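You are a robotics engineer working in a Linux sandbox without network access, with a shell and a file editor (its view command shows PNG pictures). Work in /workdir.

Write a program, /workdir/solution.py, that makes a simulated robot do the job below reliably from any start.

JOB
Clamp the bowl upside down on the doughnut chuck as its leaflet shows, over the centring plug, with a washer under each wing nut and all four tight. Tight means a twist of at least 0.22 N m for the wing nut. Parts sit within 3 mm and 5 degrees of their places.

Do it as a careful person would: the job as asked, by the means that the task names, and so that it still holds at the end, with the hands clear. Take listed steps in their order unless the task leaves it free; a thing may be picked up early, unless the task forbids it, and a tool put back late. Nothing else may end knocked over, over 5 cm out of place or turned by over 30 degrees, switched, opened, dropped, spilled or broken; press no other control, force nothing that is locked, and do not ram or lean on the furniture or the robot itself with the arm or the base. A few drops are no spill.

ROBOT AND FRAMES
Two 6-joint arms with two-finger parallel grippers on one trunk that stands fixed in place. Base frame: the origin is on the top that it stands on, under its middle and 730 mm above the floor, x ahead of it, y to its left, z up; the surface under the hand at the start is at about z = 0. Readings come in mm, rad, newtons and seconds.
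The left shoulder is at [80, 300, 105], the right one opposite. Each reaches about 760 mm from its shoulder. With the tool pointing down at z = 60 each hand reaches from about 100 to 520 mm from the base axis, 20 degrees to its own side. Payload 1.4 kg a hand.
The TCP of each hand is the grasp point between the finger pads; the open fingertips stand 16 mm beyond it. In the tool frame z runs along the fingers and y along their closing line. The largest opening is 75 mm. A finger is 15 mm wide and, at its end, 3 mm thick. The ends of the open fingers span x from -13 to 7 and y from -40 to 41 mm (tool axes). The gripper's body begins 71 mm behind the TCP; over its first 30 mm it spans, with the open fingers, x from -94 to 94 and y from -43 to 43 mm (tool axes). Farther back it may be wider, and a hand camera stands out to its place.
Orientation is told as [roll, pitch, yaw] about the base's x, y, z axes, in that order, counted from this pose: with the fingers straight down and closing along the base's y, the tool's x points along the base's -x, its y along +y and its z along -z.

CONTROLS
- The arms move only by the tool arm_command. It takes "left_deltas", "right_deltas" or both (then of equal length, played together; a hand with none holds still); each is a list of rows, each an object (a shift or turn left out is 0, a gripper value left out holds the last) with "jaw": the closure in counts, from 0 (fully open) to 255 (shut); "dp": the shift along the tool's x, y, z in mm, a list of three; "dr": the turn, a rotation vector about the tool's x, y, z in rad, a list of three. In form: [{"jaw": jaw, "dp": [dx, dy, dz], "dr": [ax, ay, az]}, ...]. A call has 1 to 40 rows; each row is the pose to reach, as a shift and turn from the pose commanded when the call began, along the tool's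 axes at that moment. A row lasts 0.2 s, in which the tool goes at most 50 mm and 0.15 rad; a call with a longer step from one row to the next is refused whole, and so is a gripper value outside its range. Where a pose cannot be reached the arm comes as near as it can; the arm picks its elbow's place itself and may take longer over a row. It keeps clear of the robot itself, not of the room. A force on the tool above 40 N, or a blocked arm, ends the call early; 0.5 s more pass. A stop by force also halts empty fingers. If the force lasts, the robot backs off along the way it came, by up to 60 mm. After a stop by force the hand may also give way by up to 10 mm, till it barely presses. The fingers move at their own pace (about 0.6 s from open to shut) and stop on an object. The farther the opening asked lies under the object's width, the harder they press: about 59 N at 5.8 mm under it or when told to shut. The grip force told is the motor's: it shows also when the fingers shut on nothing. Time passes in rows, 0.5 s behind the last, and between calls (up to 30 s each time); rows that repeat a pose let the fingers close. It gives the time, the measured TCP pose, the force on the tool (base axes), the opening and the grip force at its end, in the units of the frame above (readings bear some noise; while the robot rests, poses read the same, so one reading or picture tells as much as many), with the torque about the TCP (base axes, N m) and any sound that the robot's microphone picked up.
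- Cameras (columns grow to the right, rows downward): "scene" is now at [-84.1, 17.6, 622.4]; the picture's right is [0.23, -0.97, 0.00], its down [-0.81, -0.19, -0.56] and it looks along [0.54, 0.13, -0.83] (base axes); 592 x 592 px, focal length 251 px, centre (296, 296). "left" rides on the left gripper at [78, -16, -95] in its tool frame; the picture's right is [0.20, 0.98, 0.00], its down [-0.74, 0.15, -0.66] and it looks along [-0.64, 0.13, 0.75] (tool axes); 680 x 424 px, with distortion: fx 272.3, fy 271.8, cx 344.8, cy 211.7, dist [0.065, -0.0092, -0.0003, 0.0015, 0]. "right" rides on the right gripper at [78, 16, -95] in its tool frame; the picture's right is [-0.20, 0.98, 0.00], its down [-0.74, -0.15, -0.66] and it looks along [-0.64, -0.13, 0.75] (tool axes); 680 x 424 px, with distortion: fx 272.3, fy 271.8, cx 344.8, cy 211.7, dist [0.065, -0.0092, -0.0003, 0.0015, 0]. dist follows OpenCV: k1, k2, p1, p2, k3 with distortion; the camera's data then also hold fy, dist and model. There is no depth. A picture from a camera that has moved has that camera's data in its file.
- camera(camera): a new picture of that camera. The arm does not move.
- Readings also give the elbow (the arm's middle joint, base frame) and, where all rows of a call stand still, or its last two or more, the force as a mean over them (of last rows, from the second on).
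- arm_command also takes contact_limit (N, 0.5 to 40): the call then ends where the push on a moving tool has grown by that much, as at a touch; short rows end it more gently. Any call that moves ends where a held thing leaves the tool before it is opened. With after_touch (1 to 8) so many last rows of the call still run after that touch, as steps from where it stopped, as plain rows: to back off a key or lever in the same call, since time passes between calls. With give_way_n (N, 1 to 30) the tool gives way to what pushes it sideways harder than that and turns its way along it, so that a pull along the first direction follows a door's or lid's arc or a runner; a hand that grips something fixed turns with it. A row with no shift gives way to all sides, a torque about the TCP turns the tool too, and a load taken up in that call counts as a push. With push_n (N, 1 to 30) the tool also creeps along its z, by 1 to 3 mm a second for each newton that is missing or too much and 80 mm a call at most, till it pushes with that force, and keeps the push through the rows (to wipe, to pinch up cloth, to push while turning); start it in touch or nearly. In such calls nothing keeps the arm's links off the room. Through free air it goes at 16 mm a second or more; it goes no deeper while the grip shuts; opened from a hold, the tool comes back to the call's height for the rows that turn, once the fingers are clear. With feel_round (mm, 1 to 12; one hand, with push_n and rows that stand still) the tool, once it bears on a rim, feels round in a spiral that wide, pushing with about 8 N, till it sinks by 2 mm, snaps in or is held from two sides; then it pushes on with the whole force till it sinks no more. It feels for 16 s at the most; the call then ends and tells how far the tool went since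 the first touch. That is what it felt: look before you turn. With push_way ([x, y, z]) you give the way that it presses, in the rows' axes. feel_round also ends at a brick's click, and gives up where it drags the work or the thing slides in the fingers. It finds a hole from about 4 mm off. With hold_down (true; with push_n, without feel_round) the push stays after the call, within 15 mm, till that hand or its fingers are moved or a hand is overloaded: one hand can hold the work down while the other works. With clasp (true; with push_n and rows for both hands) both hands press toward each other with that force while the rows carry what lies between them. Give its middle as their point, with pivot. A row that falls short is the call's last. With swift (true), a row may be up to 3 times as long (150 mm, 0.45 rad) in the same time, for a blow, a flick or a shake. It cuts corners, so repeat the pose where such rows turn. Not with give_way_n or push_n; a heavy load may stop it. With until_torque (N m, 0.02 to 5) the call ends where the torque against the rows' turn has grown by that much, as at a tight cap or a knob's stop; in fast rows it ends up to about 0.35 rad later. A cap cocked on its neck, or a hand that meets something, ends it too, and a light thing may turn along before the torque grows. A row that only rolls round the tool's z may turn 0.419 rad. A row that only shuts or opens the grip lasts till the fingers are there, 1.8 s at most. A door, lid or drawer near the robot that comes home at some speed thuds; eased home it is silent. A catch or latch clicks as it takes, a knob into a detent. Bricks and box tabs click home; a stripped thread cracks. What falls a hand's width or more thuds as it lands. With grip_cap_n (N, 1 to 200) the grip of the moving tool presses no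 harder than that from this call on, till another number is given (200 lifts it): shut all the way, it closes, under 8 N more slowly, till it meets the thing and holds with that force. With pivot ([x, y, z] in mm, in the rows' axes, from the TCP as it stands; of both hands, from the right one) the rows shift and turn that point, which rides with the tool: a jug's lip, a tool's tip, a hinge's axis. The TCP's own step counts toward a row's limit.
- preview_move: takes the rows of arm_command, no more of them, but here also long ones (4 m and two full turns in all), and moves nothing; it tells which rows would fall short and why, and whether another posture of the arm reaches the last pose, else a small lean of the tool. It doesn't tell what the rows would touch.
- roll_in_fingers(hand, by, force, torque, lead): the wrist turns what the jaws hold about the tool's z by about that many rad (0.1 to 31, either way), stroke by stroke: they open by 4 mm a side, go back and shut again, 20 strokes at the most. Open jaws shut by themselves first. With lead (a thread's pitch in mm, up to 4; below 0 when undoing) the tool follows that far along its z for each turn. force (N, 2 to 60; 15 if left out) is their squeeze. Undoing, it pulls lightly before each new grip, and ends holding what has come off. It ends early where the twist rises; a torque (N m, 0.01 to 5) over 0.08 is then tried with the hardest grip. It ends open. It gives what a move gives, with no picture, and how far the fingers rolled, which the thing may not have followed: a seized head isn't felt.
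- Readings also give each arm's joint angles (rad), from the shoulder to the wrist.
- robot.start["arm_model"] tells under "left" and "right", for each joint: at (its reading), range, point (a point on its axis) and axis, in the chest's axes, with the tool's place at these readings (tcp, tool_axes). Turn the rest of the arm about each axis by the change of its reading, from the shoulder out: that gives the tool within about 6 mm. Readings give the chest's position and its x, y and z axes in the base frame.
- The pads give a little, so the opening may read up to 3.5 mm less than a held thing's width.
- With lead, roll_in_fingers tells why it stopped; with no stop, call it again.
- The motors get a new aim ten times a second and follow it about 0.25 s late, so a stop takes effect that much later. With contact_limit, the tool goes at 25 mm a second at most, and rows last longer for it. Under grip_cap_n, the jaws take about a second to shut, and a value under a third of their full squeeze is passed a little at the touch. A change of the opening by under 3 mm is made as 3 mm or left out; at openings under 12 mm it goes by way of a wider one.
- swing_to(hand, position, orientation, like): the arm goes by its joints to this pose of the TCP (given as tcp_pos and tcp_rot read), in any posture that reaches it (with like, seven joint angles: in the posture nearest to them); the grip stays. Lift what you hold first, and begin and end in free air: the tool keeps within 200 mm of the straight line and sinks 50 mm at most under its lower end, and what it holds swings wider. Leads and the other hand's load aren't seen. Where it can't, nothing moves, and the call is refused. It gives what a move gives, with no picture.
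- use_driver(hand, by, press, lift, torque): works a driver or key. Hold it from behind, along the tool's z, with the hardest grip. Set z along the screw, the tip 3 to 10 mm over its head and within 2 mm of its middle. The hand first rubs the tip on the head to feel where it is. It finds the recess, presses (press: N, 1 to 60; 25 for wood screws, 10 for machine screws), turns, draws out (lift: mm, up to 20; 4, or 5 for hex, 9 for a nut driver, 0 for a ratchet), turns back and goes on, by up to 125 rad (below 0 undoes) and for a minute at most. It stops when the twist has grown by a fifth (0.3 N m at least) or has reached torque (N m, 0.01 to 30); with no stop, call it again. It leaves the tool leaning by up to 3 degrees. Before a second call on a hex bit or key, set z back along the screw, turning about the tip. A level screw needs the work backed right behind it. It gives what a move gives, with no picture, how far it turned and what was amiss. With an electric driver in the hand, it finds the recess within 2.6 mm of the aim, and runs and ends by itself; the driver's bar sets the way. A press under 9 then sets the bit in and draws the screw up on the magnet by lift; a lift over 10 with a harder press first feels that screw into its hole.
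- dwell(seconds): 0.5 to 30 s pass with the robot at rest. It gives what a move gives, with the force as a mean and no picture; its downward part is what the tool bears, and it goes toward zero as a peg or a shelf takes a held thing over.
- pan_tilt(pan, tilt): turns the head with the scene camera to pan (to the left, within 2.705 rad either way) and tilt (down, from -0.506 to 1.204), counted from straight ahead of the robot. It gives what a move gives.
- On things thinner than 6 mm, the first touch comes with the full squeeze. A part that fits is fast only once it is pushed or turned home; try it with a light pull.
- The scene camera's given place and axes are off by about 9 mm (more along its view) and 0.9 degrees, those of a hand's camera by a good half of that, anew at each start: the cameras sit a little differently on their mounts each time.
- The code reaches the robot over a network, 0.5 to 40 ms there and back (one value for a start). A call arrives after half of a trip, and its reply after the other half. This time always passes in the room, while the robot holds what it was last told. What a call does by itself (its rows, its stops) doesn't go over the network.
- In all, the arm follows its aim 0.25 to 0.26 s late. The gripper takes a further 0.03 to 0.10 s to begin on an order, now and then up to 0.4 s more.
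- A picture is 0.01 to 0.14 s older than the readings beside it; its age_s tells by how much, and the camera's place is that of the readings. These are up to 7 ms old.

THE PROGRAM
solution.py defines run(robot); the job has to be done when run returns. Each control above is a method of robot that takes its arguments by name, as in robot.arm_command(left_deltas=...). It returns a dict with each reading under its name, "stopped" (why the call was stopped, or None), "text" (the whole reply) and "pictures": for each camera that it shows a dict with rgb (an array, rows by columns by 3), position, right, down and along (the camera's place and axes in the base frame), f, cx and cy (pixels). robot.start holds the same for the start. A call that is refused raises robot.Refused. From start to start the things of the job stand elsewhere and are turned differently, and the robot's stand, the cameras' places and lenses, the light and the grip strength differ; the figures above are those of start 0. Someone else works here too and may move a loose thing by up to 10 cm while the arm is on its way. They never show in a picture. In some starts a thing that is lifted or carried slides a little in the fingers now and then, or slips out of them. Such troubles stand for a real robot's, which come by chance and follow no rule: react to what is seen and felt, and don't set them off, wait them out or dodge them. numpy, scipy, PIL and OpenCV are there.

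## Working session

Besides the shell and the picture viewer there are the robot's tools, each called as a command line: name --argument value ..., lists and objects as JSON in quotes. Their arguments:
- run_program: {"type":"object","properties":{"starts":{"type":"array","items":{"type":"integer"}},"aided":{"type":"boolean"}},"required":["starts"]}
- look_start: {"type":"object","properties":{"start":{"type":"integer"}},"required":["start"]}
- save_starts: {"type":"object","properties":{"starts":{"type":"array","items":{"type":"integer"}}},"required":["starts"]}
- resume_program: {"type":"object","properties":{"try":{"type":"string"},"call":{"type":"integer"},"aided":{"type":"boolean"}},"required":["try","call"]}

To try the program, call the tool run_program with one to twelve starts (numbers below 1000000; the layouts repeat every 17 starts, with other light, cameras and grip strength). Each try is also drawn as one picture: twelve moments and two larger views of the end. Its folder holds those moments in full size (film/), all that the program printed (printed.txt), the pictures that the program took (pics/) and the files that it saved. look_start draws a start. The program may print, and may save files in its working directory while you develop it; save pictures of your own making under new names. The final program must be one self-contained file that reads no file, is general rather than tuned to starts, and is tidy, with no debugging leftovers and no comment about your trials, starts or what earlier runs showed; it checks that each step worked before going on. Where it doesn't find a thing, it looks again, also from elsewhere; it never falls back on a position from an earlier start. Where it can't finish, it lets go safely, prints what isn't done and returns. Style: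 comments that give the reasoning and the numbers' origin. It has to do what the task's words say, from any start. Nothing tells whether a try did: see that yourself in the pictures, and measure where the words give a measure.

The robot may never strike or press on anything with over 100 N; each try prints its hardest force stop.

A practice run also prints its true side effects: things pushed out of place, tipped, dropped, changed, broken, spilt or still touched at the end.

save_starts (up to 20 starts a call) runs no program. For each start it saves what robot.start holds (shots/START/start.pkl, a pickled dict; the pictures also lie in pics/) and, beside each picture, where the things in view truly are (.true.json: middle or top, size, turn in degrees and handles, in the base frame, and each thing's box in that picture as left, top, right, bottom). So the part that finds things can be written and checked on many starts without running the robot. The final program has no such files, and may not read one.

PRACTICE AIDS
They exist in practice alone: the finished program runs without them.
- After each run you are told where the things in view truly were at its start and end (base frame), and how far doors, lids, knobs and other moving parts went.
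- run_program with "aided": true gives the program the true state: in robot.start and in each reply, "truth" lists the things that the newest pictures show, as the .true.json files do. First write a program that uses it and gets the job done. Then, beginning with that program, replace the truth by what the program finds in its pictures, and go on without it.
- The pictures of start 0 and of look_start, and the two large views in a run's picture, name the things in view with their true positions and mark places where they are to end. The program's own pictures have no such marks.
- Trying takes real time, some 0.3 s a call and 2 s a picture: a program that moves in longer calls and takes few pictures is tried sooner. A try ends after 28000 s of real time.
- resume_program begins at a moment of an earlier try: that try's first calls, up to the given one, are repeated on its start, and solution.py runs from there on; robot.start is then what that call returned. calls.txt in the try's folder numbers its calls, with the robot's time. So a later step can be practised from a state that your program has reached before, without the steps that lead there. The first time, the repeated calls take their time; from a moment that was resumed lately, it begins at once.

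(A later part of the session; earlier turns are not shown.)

```bash
cd /workdir; ls; wc -l src/*; cat exp_flick.py; cat harness.py
```

```text
__pycache__
arr.py
build.py
cal.py
cal3.pkl
calall.py
data
dev.py
dev_full.py
dev_lim.py
dev_nuts.py
dm.py
e1.py
e2.py
e3.py
ed.py
exp.py
exp_drag.py
exp_flick.py
exp_flick_closed.py
exp_nut.py
exp_rub.py
exp_spin.py
ext.py
fitk.py
geo.py
harness.py
kin.py
layouts.py
lib.py
lib_v0.py
lib_v1.py
mont.py
padsearch.py
pics
pk.py
runs
sfit.py
sfm.py
shapefit.py
shots
slips.py
sm.py
solution.py
solution_fallback1.py
src
src_v0
src_v1
src_v2
src_v3
src_v4
src_v5
start0
sv.py
t1.py
t10.py
t11.py
t12.py
t13.py
t14.py
t15.py
t16.py
t17.py
t18.py
t19.py
t2.py
t20.py
t21.py
t22.out
t22.py
t23.py
t24.py
t25.py
t26.py
t27.py
t28.py
t29.py
t3.py
t30.py
t31.py
t32.py
t33.py
t34.py
t35.py
t36.py
t4.py
t40.py
t41.py
t42.py
t43.py
t44.py
t45.py
t46.py
t47.py
t48.py
t49.py
t5.py
t50.py
t51.py
t52.py
t53.py
t54.py
t55.py
t56.py
t57.py
t58.py
t59.py
t6.py
t7.py
t8.py
t9.py
truthlib.py
view
vis.py
why.py
why2.py
   195 src/a_base.py
   115 src/b_shapes.py
   133 src/c_space.py
   202 src/d_arm.py
   131 src/e_parts.py
   141 src/f_bench.py
   175 src/g_sight.py
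   122 src/h_calib.py
   121 src/i_look.py
   253 src/j_survey.py
   206 src/k_plan.py
   186 src/l_hands.py
   137 src/m_job.py
   330 src/n_nuts.py
    57 src/o_run.py
  2504 total
import sys; sys.path.insert(0,'/workdir')
from harness import *
import harness
def poke(lean,roll):
    T=pointing(0,lean*DEG)@rot(Z,roll*DEG)
    pts=apply(T,[(x,y,TIP) for x in np.linspace(-7.4,5.3,14) for y in (-3,3)])
    low=pts[:,2].min(); pts=pts[pts[:,2]<low+10.6]
    return shift(-pts[:,0].max(),-(pts[:,1].max()+pts[:,1].min())/2,9-low)@T
def truth_nut(rb,p):
    rb.camera(camera='scene')
    c=[u for u in rb.truth if KINDS.get(u['name'],(0,))[0] is NUT and np.linalg.norm((np.array(u['centre'])-p)[:2])<15]
    return c[0] if c else None
def test(j,rb,k,side,h,lean,roll,n=3,F=5.0):
    arm=j.arms[side]; at=STUDS[k]; nut=j.nut_on(at); p=place(j.on_stud(at,nut.pose)); u=truth_nut(rb,p)
    say('TEST',k,side,h,lean,roll,F,'z est',p[2].round(1),u and u['centre'])
    if u: p[2]=u['centre'][2]-10
    foot=shift(*p)@rot(Z,h*DEG); P=poke(lean,roll); w=4*abs(np.sin(roll*DEG)); tips=(0,0,TIP)
    j.approach(arm,foot@shift(-10,-21-w,17)@P,3,0); shot=j.look(arm); m=j.misjudged(shot,p); foot=shift(*m)@foot
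    say(' misjudged',m.round(1),[t.kind.name for t in shot.fits])
    def phase(name,rows,pic=True):
        rows=np.array(rows,float); q=arm.posture(foot@shift(*rows[:,:3].T)@P); f=np.c_[rows[:,3:],np.zeros(len(rows))]@foot[:3,:3].T
        ok=np.isfinite(q).all(1)
        try: arm.follow(q[ok],force=f[ok],point=tips)
        except Setback as e: pass
        d=place(inv(foot)@arm.pose@inv(P)); d=place(inv(foot)@arm.pose@shift(z=TIP))-place(P@shift(z=TIP)); u=truth_nut(rb,p) if pic else None
        say(' ',name,'' if ok.all() else 'NAN',d.round(1),(foot[:3,:3].T@arm.exerted(tips)[:3]).round(1),u and (u['centre'][2],round((u['yaw']-h)%180)))
    def tip(): return place(inv(foot)@arm.pose@shift(z=TIP))-place(P@shift(z=TIP))
    for i in range(n):
        phase('across',[(12,4,12,0,0),(6,0,19,0,0),(-10,-21-w,17,0,0),(-10,-21-w,4,0,0),(-10,-21-w,0,0,0),(-10,-12,0,0,.2*F),(-10,-6,0,0,.6*F),(-10,2,0,0,.9*F),(-10,10,0,0,F),(-8,12,0,0,F),(-8,12,0,0,F),(-20,30,0,0,0),(-22,9+w,0,0,0),(-20,9+w,0,0,0),(-15,12+w,0,0,0)],i==0)
        phase('along',[(-8,12+w,0,0,0),(-3,12+w,0,0,0),(2,12+w,0,1.5,0),(7,12+w,0,2.5,-.5),(11,11+w,0,3,-1),(13,10+w,0,3,-1.5)])
        phase('over',[(8,11+w,14,0,0),(-6,13+w,14,0,0),(-8,13+w,2,0,0),(-4,13+w,0,0,0),(5,13+w,0,0,0),(10,12+w,0,.5,-.5),(13,9+w,0,1,-2),(15,5+w,0,1,-4),(16,2,0,.5,-4.5),(16,2,0,.5,-4.5)])
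        foot=shift(z=-.6)@foot
    phase('up',[(13,4,8,0,0),(10,0,17,0,0)],False)
def run(robot):
    rb=hook(robot,757); j=restore('/workdir/runs/063_start49/st/0758.pkl',rb); l,r=j.arms.values(); l.other,r.other=r,l
    j.look(r)
    for args in TESTS:
        try: test(j,rb,*args)
        except Setback: pass
TESTS=[(2,'right',22.5,63,75,4),(2,'right',37.5,63,-60,4),(1,'left',-30,50.5,0,4),(1,'left',-30,50.5,60,4)]
"""Development wrapper: counts calls, checkpoints state, draws fits, compares with the truth."""
import types,sys,os,time,pickle,io,traceback; sys.path.insert(0,'/workdir')
import lib; from vis import *
cv2.setNumThreads(1)
NAMED={k:v for k,v in vars(lib).items() if isinstance(v,Kind)}
class Rec:
    def __init__(s,robot,n=0): s._r=robot;s.start=robot.start;s.n=n;s.last=robot.start;s.Refused=robot.Refused;s.truth=[];s.pic=None;s.t=0
    def __getattr__(s,name):
        if name.startswith('_'): raise AttributeError
        def f(**k):
            if s.n>LIMIT: raise SystemError('too many calls')
            r=getattr(s._r,name)(**k);s.n+=1;s.t=r.get('time_s',s.t)
            if 'left_tcp_pos' in r: s.last=r
            if name=='camera': s.pic=r['pictures'][k['camera']];s.truth=r.get('truth',[])
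            x=[l for l in r['text'].split('\n') if l and not l.startswith(('left_','right_','chest','head','time_s','stops so')) and 'joints allow' not in l]
            if name!='camera' and x: log('  >',x,r.get('left_joint angles'),r.get('right_joint angles'))
            return r
        return f
RB=None; QUIET=False; LIMIT=1500
def log(*a):
    with open('log.txt','a') as f: print(RB.n if RB else '',*a,file=f)
def say(*a): log(*a); print(RB.n,*a)
class Pk(pickle.Pickler):
    def persistent_id(s,o):
        if isinstance(o,Rec): return 'robot'
        if isinstance(o,Kind): return next(k for k,v in NAMED.items() if v is o)
        if o is FLAT: return 'FLAT'
def save(job,path):
    with open(path,'wb') as f: Pk(f).dump(job)
def restore(path,robot=None):
    class U(pickle.Unpickler):
        def persistent_load(s,i): return robot if i=='robot' else getattr(lib,i)
    return U(open(path,'rb')).load()
def centre(t): return apply(t.pose,[[0,0,next((h for k,h in KINDS.values() if k is t.kind),0)]])[0]
def versus(t,truth):
    c=[u for u in truth if KINDS.get(u['name'],(0,))[0] is t.kind]
    if not c: return None
    u=min(c,key=lambda u:np.linalg.norm(centre(t)-u['centre'])); return centre(t)-u['centre'],u
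def wrapm(cls,name,before=None,after=None):
    f=getattr(cls,name)
    def g(s,*a,**k):
        if before: before(s,*a,**k)
        r=f(s,*a,**k)
        if after: after(s,r,*a,**k)
        return r
    setattr(cls,name,g)
def hook(robot,n=0):
    global RB; RB=Rec(robot,n); os.makedirs('st',exist_ok=True)
    def shot_before(s,arm=None): s._state=None
    def looked(s,shot,arm=None):
        im=bgr(RB.pic,2)
        for t in s.things:
            if t in shot.fits: draw(im,shot.view,t.kind,shot.fits[t].pose,s.blockers(shot,t),sc=2,n=300)
            elif t.misses: draw(im,shot.view,t.kind,inv(s.camera(shot))@t.pose,s.blockers(shot,t),(0,0,255),sc=2,n=100)
        cv2.imwrite(f'st/{RB.n:04d}.jpg',im[::-1,::-1] if arm else im,[1,80])
        log('look',shot.eye.name,*[f'{t.kind.name[:5]} {f.merit:.2f}' for t,f in shot.fits.items()],'| miss',*[t.kind.name[:5] for t in s.things if t.misses])
    wrapm(Survey,'look',after=looked)
    def preshoot(s,arm=None): pickle.dump(None,io.BytesIO()); save(s,'st/tmp.pkl')
    def shotdone(s,shot,arm=None): os.rename('st/tmp.pkl',f'st/{RB.n:04d}.pkl'); pickle.dump((pack(RB.pic),RB.truth),open(f'st/{RB.n:04d}.pic','wb'))
    wrapm(Lookout,'shoot',preshoot,shotdone)
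    wrapm(Survey,'adopt',after=lambda s,t,shot,kind,fit:log('adopt',kind.name,f'{fit.merit:.2f}',centre(t)))
    wrapm(Survey,'lose',before=lambda s,t:say('lose',t.kind.name,centre(t)))
    wrapm(Survey,'find',before=lambda s,k:log('find',k.name))
    wrapm(Survey,'search_further',before=lambda s,k:log('search',k.name))
    wrapm(Survey,'look_closely',before=lambda s,k,p,*a:log('close look',k.name,place(p)))
    def P(T): return f'{place(T)} lean {180-tilt_of(T)/DEG:.0f}'
    def planned(s,leg,things,g): say('plan rake',leg.kind.name,leg.move) if isinstance(leg,Rake) else say('plan push',leg.arm.side,leg.thing.kind.name,P(leg.thing.pose@leg.start),P(leg.thing.pose@leg.end),leg.move) if isinstance(leg,Push) else log('plan',leg.arm.side,leg.thing.kind.name,P(leg.thing.pose@leg.take@leg.grasp),'w',leg.width,'->',None if leg.put is None else (P(leg.put@leg.grasp),f'tilt {tilt_of(leg.put)/DEG:.0f}'))
    wrapm(Planner,'plan',after=planned)
    wrapm(Hands,'push',after=lambda s,r,leg:say('pushed',[centre(t)-centre(leg.thing) for t in s.all_of(leg.thing.kind)[-1:]]))
    wrapm(Hands,'rake',before=lambda s,leg:setattr(s,'_c',centre(s.all_of(leg.kind)[0])),after=lambda s,r,leg:(say('raked',s._c,[centre(t)-s._c for t in s.all_of(leg.kind)]),mark(s,'raked')))
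    wrapm(Arm,'shut',after=lambda a,r,f:log('shut',r,a.squeeze,P(a.pose)))
    wrapm(Arm,'settle',before=lambda a,*x,**k:setattr(a,'_n',RB.n),after=lambda a,r,*x,**k:log(f'settle {r:.2f} in {RB.n-a._n}'))
    def inhand(s,shot,arm):
        d=gap(arm._h,arm.hold); u=types.SimpleNamespace(kind=arm.held,pose=arm.pose@arm.hold); v=versus(u,RB.truth)
        log('in hand',d[:3],d[3:]/DEG,'vs truth',v and v[0]); path=f'st/{RB.n:04d}.jpg'; im=np.ascontiguousarray(cv2.imread(path)[::-1,::-1])
        draw(im,shot.view,arm.held,inv(shot.eye.on_tool(arm.errors))@arm.hold,shot.robot[:1],(255,255,0),2,300); cv2.imwrite(path,im[::-1,::-1],[1,80])
    wrapm(Hands,'look_in_hand',before=lambda s,a:setattr(a,'_h',a.hold.copy()),after=inhand)
    wrapm(Job,'lower',after=lambda s,r,a,t,h:log(f'lower to {h} stays {s.height(a,t)-h:.1f}',a.exerted(place(a.hold))))
    wrapm(Job,'rub',after=lambda s,r,a,t,w:log('rub',w,place(inv(t)@a.pose@a.hold)-TOUCH[a.held]*UP))
    def seated(s,r,kind,at=0):
        t=s.things[-1]; v=versus(t,RB.truth); say('seated',kind.name,place(inv(s.chuck.pose)@t.pose),f'tilt {tilt_of(t.pose)/DEG:.1f}',v and (v[0],v[1]['tilt']))
    wrapm(Job,'seat',after=seated)
    def driven(s,r,at,angle):
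        n=s.nut_on(at); v=n and versus(n,RB.truth); (log if QUIET else say)('drive',STUDS.index(at),f'{angle/DEG:.0f} -> {r[0]/DEG:.0f}',r[1],n and f'z {n.pose[2,3]:.1f} yaw {heading(n.pose[:3,0])/DEG:.0f} seen {len(n.sights)}',v and (v[1]['centre'][2],v[1]['yaw']))
    wrapm(Clamping,'drive',after=driven)
    def spun(s,r,n,at,halves):
        v=versus(n,RB.truth); a=next(a for a in s.arms.values() if not parked(a)); (log if QUIET else say)('spin',STUDS.index(at),halves,r,a.side,f'lean {180-tilt_of(a.pose)/DEG:.0f} z {n._z:.1f} -> {n.guess[2,3]:.1f} {n.pose[2,3]:.1f} yaw {heading(n.guess[:3,0])/DEG:.0f} {heading(n.pose[:3,0])/DEG:.0f} seen {len(n.sights)}',v and (v[1]['centre'][2],v[1]['yaw']))
    wrapm(Clamping,'spin',before=lambda s,n,*a:setattr(n,'_z',n.pose[2,3]),after=spun)
    def shoved(s,r,n,at): v=versus(n,RB.truth); say('shove',STUDS.index(at),f'{r[0]/DEG:.0f}',r[1],f'yaw {n._h:.0f} -> {heading(n.pose[:3,0])/DEG:.0f} seen {len(n.sights)}',v and (v[1]['centre'][2],v[1]['yaw']))
    wrapm(Clamping,'shove',before=lambda s,n,at:(setattr(n,'_h',heading(n.pose[:3,0])/DEG),mark(s,'shove')),after=shoved)
    def followed(a,r,*x,**k):
        if sys._getframe(2).f_code.co_name in('shove','rake'): log('  push',np.round(k.get('force',0),1),'read',a.force,'exerted',a.exerted((0,0,TIP)).round(1),'tip',apply(a.pose,[(0,0,TIP)])[0].round(1),P(a.pose))
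    wrapm(Arm,'follow',after=followed)
    wrapm(Clamping,'turn',after=lambda s,r,a,p,angle,**k:log(f'  turn {angle/DEG:.0f} twist {a.twist:.2f} {-a.exerted(place(a.hold))[3]:.2f} z {place(a.pose@a.hold)[2]:.1f}',P(a.pose)))
    wrapm(Clamping,'stroke',after=lambda s,r,a,p,angle:log(f'stroke {a.side} {angle/DEG:.0f} -> {r[1]/DEG:.0f} z {r[0][2,3]:.1f} twist {a.twist:.2f} {-a.exerted(place(a.hold))[3]:.2f} w {a.width}'))
    wrapm(Clamping,'reach_nut',after=lambda s,r,*a:log('reach',r[0].side,'turn',r[2],'lean',LEANS[r[3]]))
    return RB
class Replay:
    """Stands in for the robot at a stored shot."""
    def __init__(s,run,n): s.pic,s.truth=pickle.load(open(f'/workdir/runs/{run}/st/{n:04d}.pic','rb')); s.pic=unpack(s.pic)
    def camera(s,camera): return {'pictures':{camera:s.pic}}
def at_shot(run,n):
    r=Replay(run,n); j=restore(f'/workdir/runs/{run}/st/{n:04d}.pkl',r); out=[a for a in j.arms.values() if not parked(a)]
    return j,(out[0] if out and r.pic['rgb'].shape[0]!=592 else None),r
def mark(j,tag=''): save(j,f'st/mark{RB.n}.pkl'); say('MARK',tag,f'robot {RB.t:.0f}s')
def go(j,first=0,last=99):
    """Runs the job's steps with a mark after each."""
    for k,(name,*step) in list(enumerate(j.steps()))[first:last]:
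        t=time.process_time()
        try: j.persist(*step)
        except Exception: say('FAILED',k,name,traceback.format_exc()[-500:]); save(j,'st/fail.pkl'); return False
        save(j,f'st/mark{RB.n}.pkl'); log('MARK next',k+1,'after',name,f'robot {RB.t:.0f}s cpu {time.process_time()-t:.0f}s')
    say(f'FINISHED robot {RB.t:.0f}s cpu {time.process_time():.0f}s'); return True
def resume(robot,run,n):
    rb=hook(robot,n); j=restore(f'/workdir/runs/{run}/st/mark{n}.pkl',rb); l,r=j.arms.values(); l.other,r.other=r,l; return j
_init=Setback.__init__
NSET=[0,99]
def _si(s,*a):
    _init(s,*a); RB and say('SETBACK',str(a[0])[:90]); NSET[0]+=1
    if NSET[0]>NSET[1]: raise SystemError('too many setbacks')
Setback.__init__=_si
PLAYS=[]
def _pb(a,postures,*x,**k): a._b=(a.q.copy(),a.aim.copy())
def _pa(a,r,postures,*x,**k):
    if RB: pickle.dump((RB.n,a.side,*a._b,np.array(postures)[-2:],a.aim.copy(),a.q.copy(),a.strain(a.q),sys._getframe(2).f_code.co_name),open('plays.pkl','ab'))
wrapm(Arm,'play',_pb,_pa)
def plays(run):
    f=open(f'/workdir/runs/{run}/plays.pkl','rb'); out=[]
    while f.peek(1): out.append(pickle.load(f))
    return out
```

```bash
cd /workdir; cat src/n_nuts.py src/o_run.py
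```

```text
# ---------------------------------------------------------------- the nuts

OVER_NUTS = OVER_STUDS + 12
# The job asks for 0.22 N m. The wrist's own friction reads as 0.1, so this is about 0.4 on the nut.
TIGHT = 0.5
# A nut can be held with the hand turned on by so many strides from the grip across the wing tips. From 5 to 7
# the pads lie on the boss, and at 7 a wing lies on a pad as well, so that nothing can slip. At 8 and 9 the
# closing fingers push the nut on until it lies as at 7, which is rough for a nut that is nearly tight.
# These are the costs, in strides.
HOLDS = np.tile([14, np.inf, np.inf, np.inf, np.inf, 7, 5, 0, 9, 12, np.inf, np.inf], 2)
PUSHED = np.maximum(np.arange(24) % 12 - 7, 0)
# The opening that takes in the wings at each turn. Less than the widest is used only where there is no room for that.
WINGS_ACROSS = SPAN * np.abs(np.cos(STRIDE * np.arange(24))) + 14
OPENINGS = (GRIPS[NUT].opening, 34)
FLICKED = 20 * DEG  # where a flick leaves a wing, counted from the hand's heading
SHOVE = 30.0        # less a seventh for the joints' friction, and on a wing 12 mm from the axis, this is 0.31 N m
SHOVED = 8.0        # how far past the axis a shove goes; beyond that the fingers slide off the wing

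# A push on the wings with the shut fingertips: the tool's poses over the nut's foot, with the hand heading along x,
# the force by which each is led, and the poses between which it stays, whether it meets a wing or not.
Flick = collections.namedtuple("Flick", "poses forces bounds")


def steep_flick(lean):
    """It pushes a nut on by half a turn, first across its near side, then along its left.

    The wing slips off after about 16 mm, but its 0.05 N m bend the soft arm by 25 mm or more, less so along
    the fingers, and each push goes on beyond that.
    """
    across, along = 43 + 14 * np.sin(lean * DEG) ** 2, 19 + 24 * np.cos(lean * DEG)
    way = [(8, 12, 17), (-10, -21, 17), (-10, -21, 4), (-10, -21, 0), *np.linspace((-10, -21, 0), (-10, across - 20, 0), 5),
           (-7, across - 9, 0), (-2, across, 0), (-2, across, 0), (-20, 30, 0), (-21, 16, 0), (-19, 16, 0),
           (-8, 16, 0), (8, 16, 0), (along, 7, 4)]
    poses = shift(*np.transpose(way)) @ shift(-13 * np.cos(lean * DEG), 0, 9) @ pinch(lean, 0)
    return Flick(poses, np.zeros((len(way), 3)), poses[[3, 10, -5, -2, -1]])


def poking(lean, roll):
    """The tool's pose when the shut fingers' end, so far as it lies at a wing's height, has its right front at the origin.

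    Rolled about the fingers, a hand that leans far has its camera beside it, clear of the ring.
    """
    T = pointing(0, lean * DEG) @ rot(Z, roll * DEG)
    end = apply(T, np.linspace(FINGERTIPS[:2], FINGERTIPS[2:], 13).reshape(-1, 3))
    end = end[end[:, Z] < end[:, Z].min() + 10.6]
    return shift(-end[:, X].max(), -end[:, Y].min(), 9 - end[:, Z].min()) @ T


def flat_flick(lean, roll):
    """The same for a far stud. The fingers slide off the wing halfway along, so a third push draws it round the far side.

    The rows hold x, y, z and the force along x and y. A force lifts fingers that meet nothing, so it sets in late.
    """
    way = np.array([(12, -3, 12, 0, 0), (6, -7, 19, 0, 0), (-10, -32, 17, 0, 0), (-10, -32, 4, 0, 0), (-10, -32, 0, 0, 0),
                    (-10, -19, 0, 0, 1), (-10, -13, 0, 0, 3), (-10, -5, 0, 0, 4.5), (-10, 3, 0, 0, 5), (-8, 5, 0, 0, 5), (-8, 5, 0, 0, 5),
                    (-20, 23, 0, 0, 0), (-22, 6, 0, 0, 0), (-20, 6, 0, 0, 0), (-15, 9, 0, 0, 0), (-8, 9, 0, 0, 0), (-3, 9, 0, 0, 0),
                    (2, 9, 0, 1.5, 0), (7, 9, 0, 2.5, -0.5), (11, 8, 0, 3, -1), (13, 7, 0, 3, -1.5), (13, 7, 0, 3, -1.5),
                    (8, 8, 14, 0, 0), (-6, 10, 14, 0, 0), (-8, 10, 2, 0, 0), (-4, 10, 0, 0, 0), (5, 10, 0, 0, 0), (10, 9, 0, 0.5, -0.5),
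                    (13, 6, 0, 1, -2), (15, 2, 0, 1, -4), (16, -5, 0, 0.5, -4.5), (16, -5, 0, 0.5, -4.5)])
    bounds = [(-10, -32, 0), (-10, 40, 0), (-22, 6, 0), (16, 2, 0), (10, -32, 5)]
    return Flick(shift(*way[:, :3].T) @ poking(lean, roll), np.pad(way[:, 3:], [(0, 0), (0, 1)]),
                 shift(*np.transpose(bounds)) @ poking(lean, roll))


FLAT_POKES = list(itertools.product(range(46, 71, 4), (-60, 60, 75)))
FLICKS = [steep_flick(lean) for lean in LEANS if 10 < lean < 45] + [flat_flick(*poke) for poke in FLAT_POKES]
POKES = np.array([poking(*poke) for poke in FLAT_POKES + [(lean, 0) for lean in LEANS if lean > 45]])


def screwed(pose, angle):
    """A nut's pose after so many rad clockwise."""
    return pose @ rot(Z, -angle) @ shift(z=-PITCH * angle / (2 * np.pi))


class Clamping(Job):
    """Starts the nuts, spins them down with a fingertip, and tightens them stroke by stroke."""

    def nut_on(self, at):
        for nut in self.all_of(NUT):
            if np.linalg.norm((place(inv(self.chuck.pose) @ nut.pose) - at)[:2]) < 5 and nut.pose[Z, 3] > HOME[NUT] - 5:
                nut.done = True
                return nut
        return None

    def on_stud(self, at, pose):
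        """The pose on that stud's axis with the same height and heading."""
        return shift(*apply(self.chuck.pose, [at])[0, :2], pose[Z, 3]) @ rot(Z, heading(pose[:3, X]))

    def turn(self, arm, pose, angle, **options):
        """Turn the tool about a nut's axis, and return the nut's pose after that."""
        way = screwed(pose, np.linspace(0, angle, int(abs(angle) / 0.13) + 2)[1:])
        arm.follow(arm.posture(way @ inv(arm.hold)), point=place(arm.hold), **options)
        return way[-1]

    def start_nut(self, at):
        """Set a nut on a stud and turn it under a light push, until a pull shows that the thread has taken it."""
        arm = self.take(NUT, at)
        for attempt in range(5):
            target = self.aim(arm, at)
            costs = self.table(NUT, Stop(shift(z=RELEASE[NUT]) @ target @ FINELY_ROUND, 6, 0), inv(arm.hold)[None])
            angle = STRIDE * np.clip(free_strides(costs)[self.number(arm), 1, 0] / 3, 1.5, 6)
            try:
                self.lower(arm, target, STUD_TOP - 5)
                self.rub(arm, target, (0.5 + 0.2 * attempt, 0.15))
                pose = shift(z=self.height(arm, target) - 1) @ target
                pose = self.turn(arm, pose, angle, force=-PRESS * UP)
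                # A loose nut follows this pull by 8 mm or more; on the thread, the wrist gives 3 at most.
                height = self.height(arm, target)
                arm.follow(arm.posture(shift(z=5) @ arm.pose), force=4 * UP, point=place(arm.hold))
                if self.height(arm, target) < height + 5:
                    arm.glide(pose @ inv(arm.hold), stride=3)
                    break
            except Setback:
                # It may be on the thread by now, so it must not be carried off. A look will tell.
                pose = self.on_stud(at, arm.pose @ arm.hold)
                break
            arm.glide(shift(z=14) @ pose @ inv(arm.hold))
        else:
            raise Setback("the wing nut does not take the thread")
        self.let_go(arm, GRIPS[NUT].opening, OVER_NUTS - pose[Z, 3])
        nut = self.enter(NUT, pose, (1, 1, 2, 0.02, 0.02, 0.15))
        self.look(arm)
        if not self.check(nut):
            raise Setback("the wing nut has not stayed on its stud")

    def spin(self, nut, at, halves):
        """Flick a nut on by so many half turns."""
        foot, headings = shift(*place(self.on_stud(at, nut.pose))), FINELY_ROUND[::2]
        tools = shift(z=-PITCH * halves / 2) @ foot @ headings[:, None, None] @ np.array([flick.bounds for flick in FLICKS])
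        costs = [self.costs(arm, tools, 17, 0, nut).max(axis=-1) + parked(arm) for arm in self.arms.values()]
        if np.isinf(costs).all():
            raise Setback("no hand can spin the wing nut")
        number, turn, k = np.unravel_index(np.argmin(costs), np.shape(costs))
        arm, foot, flick = list(self.arms.values())[number], foot @ headings[turn], FLICKS[k]
        self.approach(arm, foot @ flick.bounds[0], 20, 0)
        foot = shift(*self.misjudged(self.look(arm), place(foot))) @ foot
        # One flick in five misses, and at times all do, so only a look can tell how far the nut has got.
        doubt = np.hypot(self.calibration.doubt(nut, Z), 0.3 + 0.25 * halves)
        self.revise(nut, self.on_stud(at, shift(z=-0.4 * PITCH * halves) @ foot @ rot(Z, FLICKED)), (0.5, 0.5, doubt, 0.01, 0.01, 0.7))
        forces = flick.forces @ foot[:3, :3].T
        for done in range(halves):
            way = arm.posture(shift(z=-0.4 * PITCH * done) @ foot @ flick.poses)
            arm.follow(way[:-3], force=forces[:-3], point=(0, 0, TIP))
            with contextlib.suppress(Stopped):
                arm.follow(way[-3:], force=forces[-3:], point=(0, 0, TIP), contact_limit=25)
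        arm.follow(way[0])
        self.approach(arm, foot @ flick.bounds[0], 20)
        self.look(arm)

    def way_to_shove(self, nut, pose):
        """The arm, its tool's first pose, the nut's foot as the hand heads, the wing's angle there, and the force per newton ahead.

        The arm bears a hard push only in the one direction in which it is stiff, so that has to be nearly square to the wing.
        """
        wings = np.tile(np.arange(70, 151, 5), 2) * DEG
        feet = pose @ rot(Z, np.repeat([0, np.pi], len(wings) // 2) - wings)
        lines, backs = np.maximum(SPAN / 2 * np.sin(wings) - 5, 7), SPAN / 2 * np.minimum(np.cos(wings), 0) - 7
        starts, ends = ((feet @ shift(x, lines))[:, None] @ POKES for x in (backs, SHOVED))
        options = []
        for arm in self.arms.values():
            costs = self.costs(arm, starts, 17, 0, nut) + self.costs(arm, ends, 17, 0, nut) + 8 * np.abs(wings[:, None] - 100 * DEG)
            for k, poke in np.argwhere(np.isfinite(costs)):
                J, way = jacobian(arm.side, arm.posture(ends[k, poke]), (0, 0, TIP))[:3], feet[k, :3, X]
                per_mm = np.linalg.solve(J / STIFFNESS @ J.T, 1e3 * way)
                force = per_mm / (per_mm @ way)
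                # A command that leads by more than 85 mm ends the call as blocked.
                if SHOVE / (per_mm @ way) < 70:
                    options.append((costs[k, poke] + 25 * np.sum((force - way) ** 2), arm, starts[k, poke], feet[k], wings[k], force))
        if not options:
            raise Setback("no hand can turn the wing nut on")
        return min(options, key=lambda option: option[0])[1:]

    def shove(self, nut, at):
        """Push a wing on along the shut fingers, harder as it resists. Returns how far it went and whether it is tight."""
        pose, tips = self.on_stud(at, nut.pose), (0, 0, TIP)
        arm, start, foot, wing, force = self.way_to_shove(nut, pose)
        way, (back, line, _) = foot[:3, X], apply(inv(foot) @ start, FINGERTIPS).T
        self.approach(arm, start, 17, 0)
        start = shift(*self.misjudged(self.look(arm), place(pose))) @ start
        arm.glide(start, stride=6)
        arm.settle(start, tips, within=1.5, height=1.5, angle=0.03, tries=4)
        gone, push, stays = 0.0, 0.0, False
        with contextlib.suppress(Stopped):
            while back.max() + gone < SHOVED and not (stays and push >= SHOVE):
                push += 5 * stays
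                arm.follow(arm.posture(shift(*(gone + 3) * way) @ start), force=push * force, point=tips)
                before, (gone, aside, _) = gone, (apply(arm.pose, [tips]) - apply(start, [tips]))[0] @ foot[:3, :3]
                stays = gone < before + 2
        arm.follow(arm.posture(shift(*(gone - 5) * way) @ start))
        self.rise(arm, 17)
        # The wrist bends by 0.1 mm a newton more than its readings tell.
        angle = max(wing - np.arctan2(line.min() + aside, back.max() + gone - 0.1 * push), 0)
        self.revise(nut, screwed(pose, angle), (0.5, 0.5, 0.5, 0.01, 0.01, 0.3))
        self.look(arm)
        return angle, stays and push >= SHOVE and line.min() + aside > 10

    def ways_to_turn(self, nut, pose, opening):
        """Costs, free strides and merits of holding a nut, each by arm, turn of the hand and lean."""
        costs = np.array([self.costs(arm, pose @ ROUND[:, None] @ FROM_ABOVE, OVER_NUTS - pose[Z, 3], opening, nut)
                          for arm in self.arms.values()])
        strides = free_strides(costs)
        costs[:, WINGS_ACROSS > opening] = np.inf
        return costs, strides, np.where(strides > 0, np.minimum(strides + PUSHED[:, None], 12) - costs - HOLDS[:, None], -np.inf)

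    def reach_nut(self, nut, at, opening):
        """Bring open fingers round a nut from above. Returns the arm, the nut's pose as it meets it, and the way to hold it."""
        for _ in range(3):
            pose = self.on_stud(at, nut.pose)
            merits = self.ways_to_turn(nut, pose, opening)[2]
            if np.isinf(merits.max()):
                raise Setback("the wing nut does not lie as expected")
            number, turn, lean = np.unravel_index(np.argmax(merits), merits.shape)
            arm = list(self.arms.values())[number]
            self.approach(arm, pose @ ROUND[turn] @ FROM_ABOVE[lean], OVER_NUTS - pose[Z, 3], opening)
            shot = self.look(arm)
            if abs(heading((inv(pose) @ nut.pose)[:3, X])) < 0.12:
                break
        pose = shift(*self.misjudged(shot, place(pose)) + (nut.pose - pose)[Z, 3] * UP) @ pose
        arm.hold = inv(ROUND[turn] @ FROM_ABOVE[lean])
        arm.glide(pose @ inv(arm.hold), stride=6)
        arm.settle(pose @ inv(arm.hold), (0, 0, TIP), within=1.5, height=1.5, angle=0.03, tries=3)
        return arm, pose, turn, lean

    def swing_back(self, arm, nut, pose, turn, lean):
        """Turn the open fingers back for the next stroke, unless coming anew from above gains much. Returns the hand's new turn."""
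        costs, _, merits = self.ways_to_turn(nut, pose, arm.opening)
        turns = (turn - np.arange(16)) % 24
        free = np.cumprod(np.isfinite(costs[self.number(arm), turns[1:], lean]))
        options = np.where(np.r_[1, free], merits[self.number(arm), turns, lean], -np.inf)
        back = np.argmax(options)
        if options[back] <= merits.max() - 4:
            return None
        self.turn(arm, pose, -back * STRIDE)
        return turns[back]

    def stroke(self, arm, pose, angle):
        """Turn a nut that is held. Returns its pose, how far it went and whether it is tight."""
        # Against a tight nut the twist grows by 0.06 N m a degree, and by a third of that as a nut comes to bear.
        done, step = 0.0, 4 * DEG
        while done < angle - 1e-6:
            step = min(step, angle - done)
            pose, done = self.turn(arm, pose, step), done + step
            # Both measures are noisy, and the joints' lag reads a little higher than the motors' torque.
            twist = min(arm.twist, -arm.exerted(place(arm.hold))[3] - 0.07)
            if twist > TIGHT:
                return pose, done, True
            step = min(2 * step, 20 * DEG) if twist < 0.2 else 4 * DEG
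        return pose, done, False

    def wind(self, nut, at, angle, opening):
        """Take hold of a nut and turn it, stroke after stroke. Returns how far it went and whether it is tight."""
        arm, pose, turn, lean = self.reach_nut(nut, at, opening)
        start, doubt, done = pose, 1.0, 0.0
        try:
            while turn is not None:
                strides = self.ways_to_turn(nut, pose, opening)[1][self.number(arm), turn, lean]
                width = arm.shut(55)
                if width < BOSS - 3 or (width > SPAN - 3) != (turn % 12 == 0):
                    if width < BOSS - 3:
                        self.lose(nut)
                    raise Setback(f"the fingers closed to {width:.0f} mm on the wing nut")
                pose, done, turn = screwed(pose, PUSHED[turn] * STRIDE), done + PUSHED[turn] * STRIDE, turn - PUSHED[turn]
                arm.hold = inv(ROUND[turn] @ FROM_ABOVE[lean])
                pose, part, tight = self.stroke(arm, pose, np.clip(angle - done, 0.05, max(strides, 1) * STRIDE))
                arm.open(opening)
                if tight:
                    # Under that twist the wrist gives, and pads on the boss slip until a wing catches.
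                    lost = 0.08 + STRIDE * (turn % 12 > 0) * (7 - turn % 12)
                    pose, part = screwed(pose, -lost), part - lost
                done += part
                turn = None if tight or done > angle - 1e-6 else self.swing_back(arm, nut, pose, turn, lean)
            doubt = 0.4 if BOSS + 4 < width < SPAN - 3 else 0.1
        finally:
            self.revise(nut, self.on_stud(at, nut.pose @ inv(start) @ pose), (0.5, 0.5, 0.4 + doubt / 2, 0.01, 0.01, doubt))
        self.rise(arm, OVER_NUTS - pose[Z, 3])
        self.look(arm)
        return done, tight

    def drive(self, at, angle):
        """Turn a nut on by an angle, or until it is tight. Returns how far it went and whether it is."""
        nut, done, tight = self.nut_on(at), 0.0, False
        while done < angle - 1e-6 and not tight:
            if self.calibration.doubt(nut, ABOUT_Z) > 0.2 and not self.check(nut, len(nut.sights) + 1):
                raise Setback("the wing nut is not on its stud")
            # At the edge of the arms' reach there are headings at which no hand can hold it.
            openings = [o for o in OPENINGS if self.ways_to_turn(nut, self.on_stud(at, nut.pose), o)[2].max() > -np.inf]
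            part, tight = self.wind(nut, at, angle - done, openings[0]) if openings else self.shove(nut, at)
            done += part if tight else max(part, STRIDE)
        return done, tight

    def run_down(self, at):
        """Put a nut on a stud and spin it down to just over its washer. The ring rocks on the bowl, so none may go first."""
        if self.nut_on(at) is None:
            self.look_in_place(NUT, at)
        for count in range(10):
            if self.nut_on(at) is None:
                self.start_nut(at)
            nut = self.nut_on(at)
            # Its height hardly shows from above, so it may take looks from more sides.
            for sights in (1, 2, 3):
                if nut is None or ((sights == 1 or self.calibration.doubt(nut, Z) > 0.8) and not self.check(nut, sights)):
                    raise Setback("the wing nut is not on its stud")
            # It may meet its washer early where the opposite nut has tipped the ring.
            left = nut.pose[Z, 3] - HOME[NUT]
            if left < 0.8 + 0.2 * count:
                return
            self.spin(nut, at, int(np.clip(2 * (left - 0.2) / PITCH, 1, 12)))
        raise Setback("the wing nut does not go down")

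    def fit_nuts(self):
        """The stud that is hardest to get at comes first, while no other nut stands in the hand's way."""
        for at in sorted(STUDS, key=lambda at: -self.goal_costs(NUT, at).min()):
            self.persist(self.run_down, at)

    def pull_up(self, at):
        if self.nut_on(at) is None:
            self.run_down(at)
        return self.drive(at, np.pi)

    def tighten(self):
        """Crosswise, half a turn at most at a time, until a whole round finds every nut tight already."""
        firm = 0
        for at in [STUDS[k] for k in (0, 2, 1, 3)] * 12:
            angle, tight = self.persist(self.pull_up, at)
            firm = firm + 1 if tight and angle < 20 * DEG else int(tight)
            if firm == 4:
                return
        raise Setback("the wing nuts do not get tight")


# ---------------------------------------------------------------- seeing it through

class Worker(Clamping):
    def free_hands(self):
        """After a setback: put down what is still held, and lift the open fingers clear."""
        for arm in self.arms.values():
            if self.holding(arm):
                self.set_aside(arm)
            elif not parked(arm):
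                if arm.held is not None:
                    self.note_loss(arm.held, place(arm.pose @ arm.hold))
                self.let_go(arm, min(arm.width + 12, OPEN), 25)

    def persist(self, step, *arguments):
        """Do a step, and begin it anew after each setback."""
        for arm in self.arms.values():
            arm.unlucky = []
        for count in range(8):
            try:
                if count:
                    self.free_hands()
                return step(*arguments)
            except (Setback, self.robot.Refused, np.linalg.LinAlgError) as setback:
                reason = setback
                for arm in self.arms.values():
                    arm.unlucky.append(arm.q)
        raise Defeat(reason)

    def withdraw(self):
        for arm in self.arms.values():
            self.park(arm)

    def steps(self):
        """What is to be done, in the leaflet's order."""
        return ([("finding the chuck", self.overview)]
                + [(f"calibrating the {side} arm", self.calibrate, arm) for side, arm in self.arms.items()]
                + [(f"fitting the {kind.name}", self.seat, kind) for kind in (PLUG, BOWL, RING)]
                + [(f"fitting washer {k}", self.seat, WASHER, at) for k, at in enumerate(STUDS, 1)]
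                + [("fitting the wing nuts", self.fit_nuts), ("tightening the wing nuts", self.tighten),
                   ("taking the hands away", self.withdraw)])


def run(robot):
    worker = Worker(robot)
    steps = worker.steps()
    try:
        while steps:
            worker.persist(*steps[0][1:])
            steps.pop(0)
        print("The bowl is clamped and all four wing nuts are tight.")
    except Exception as reason:  # whatever it is, the hands must still be freed
        print(f"Stopped: {reason}. Not done: {', '.join(step[0] for step in steps)}.")
        for step in (worker.free_hands, worker.withdraw):
                worker.persist(step)
```

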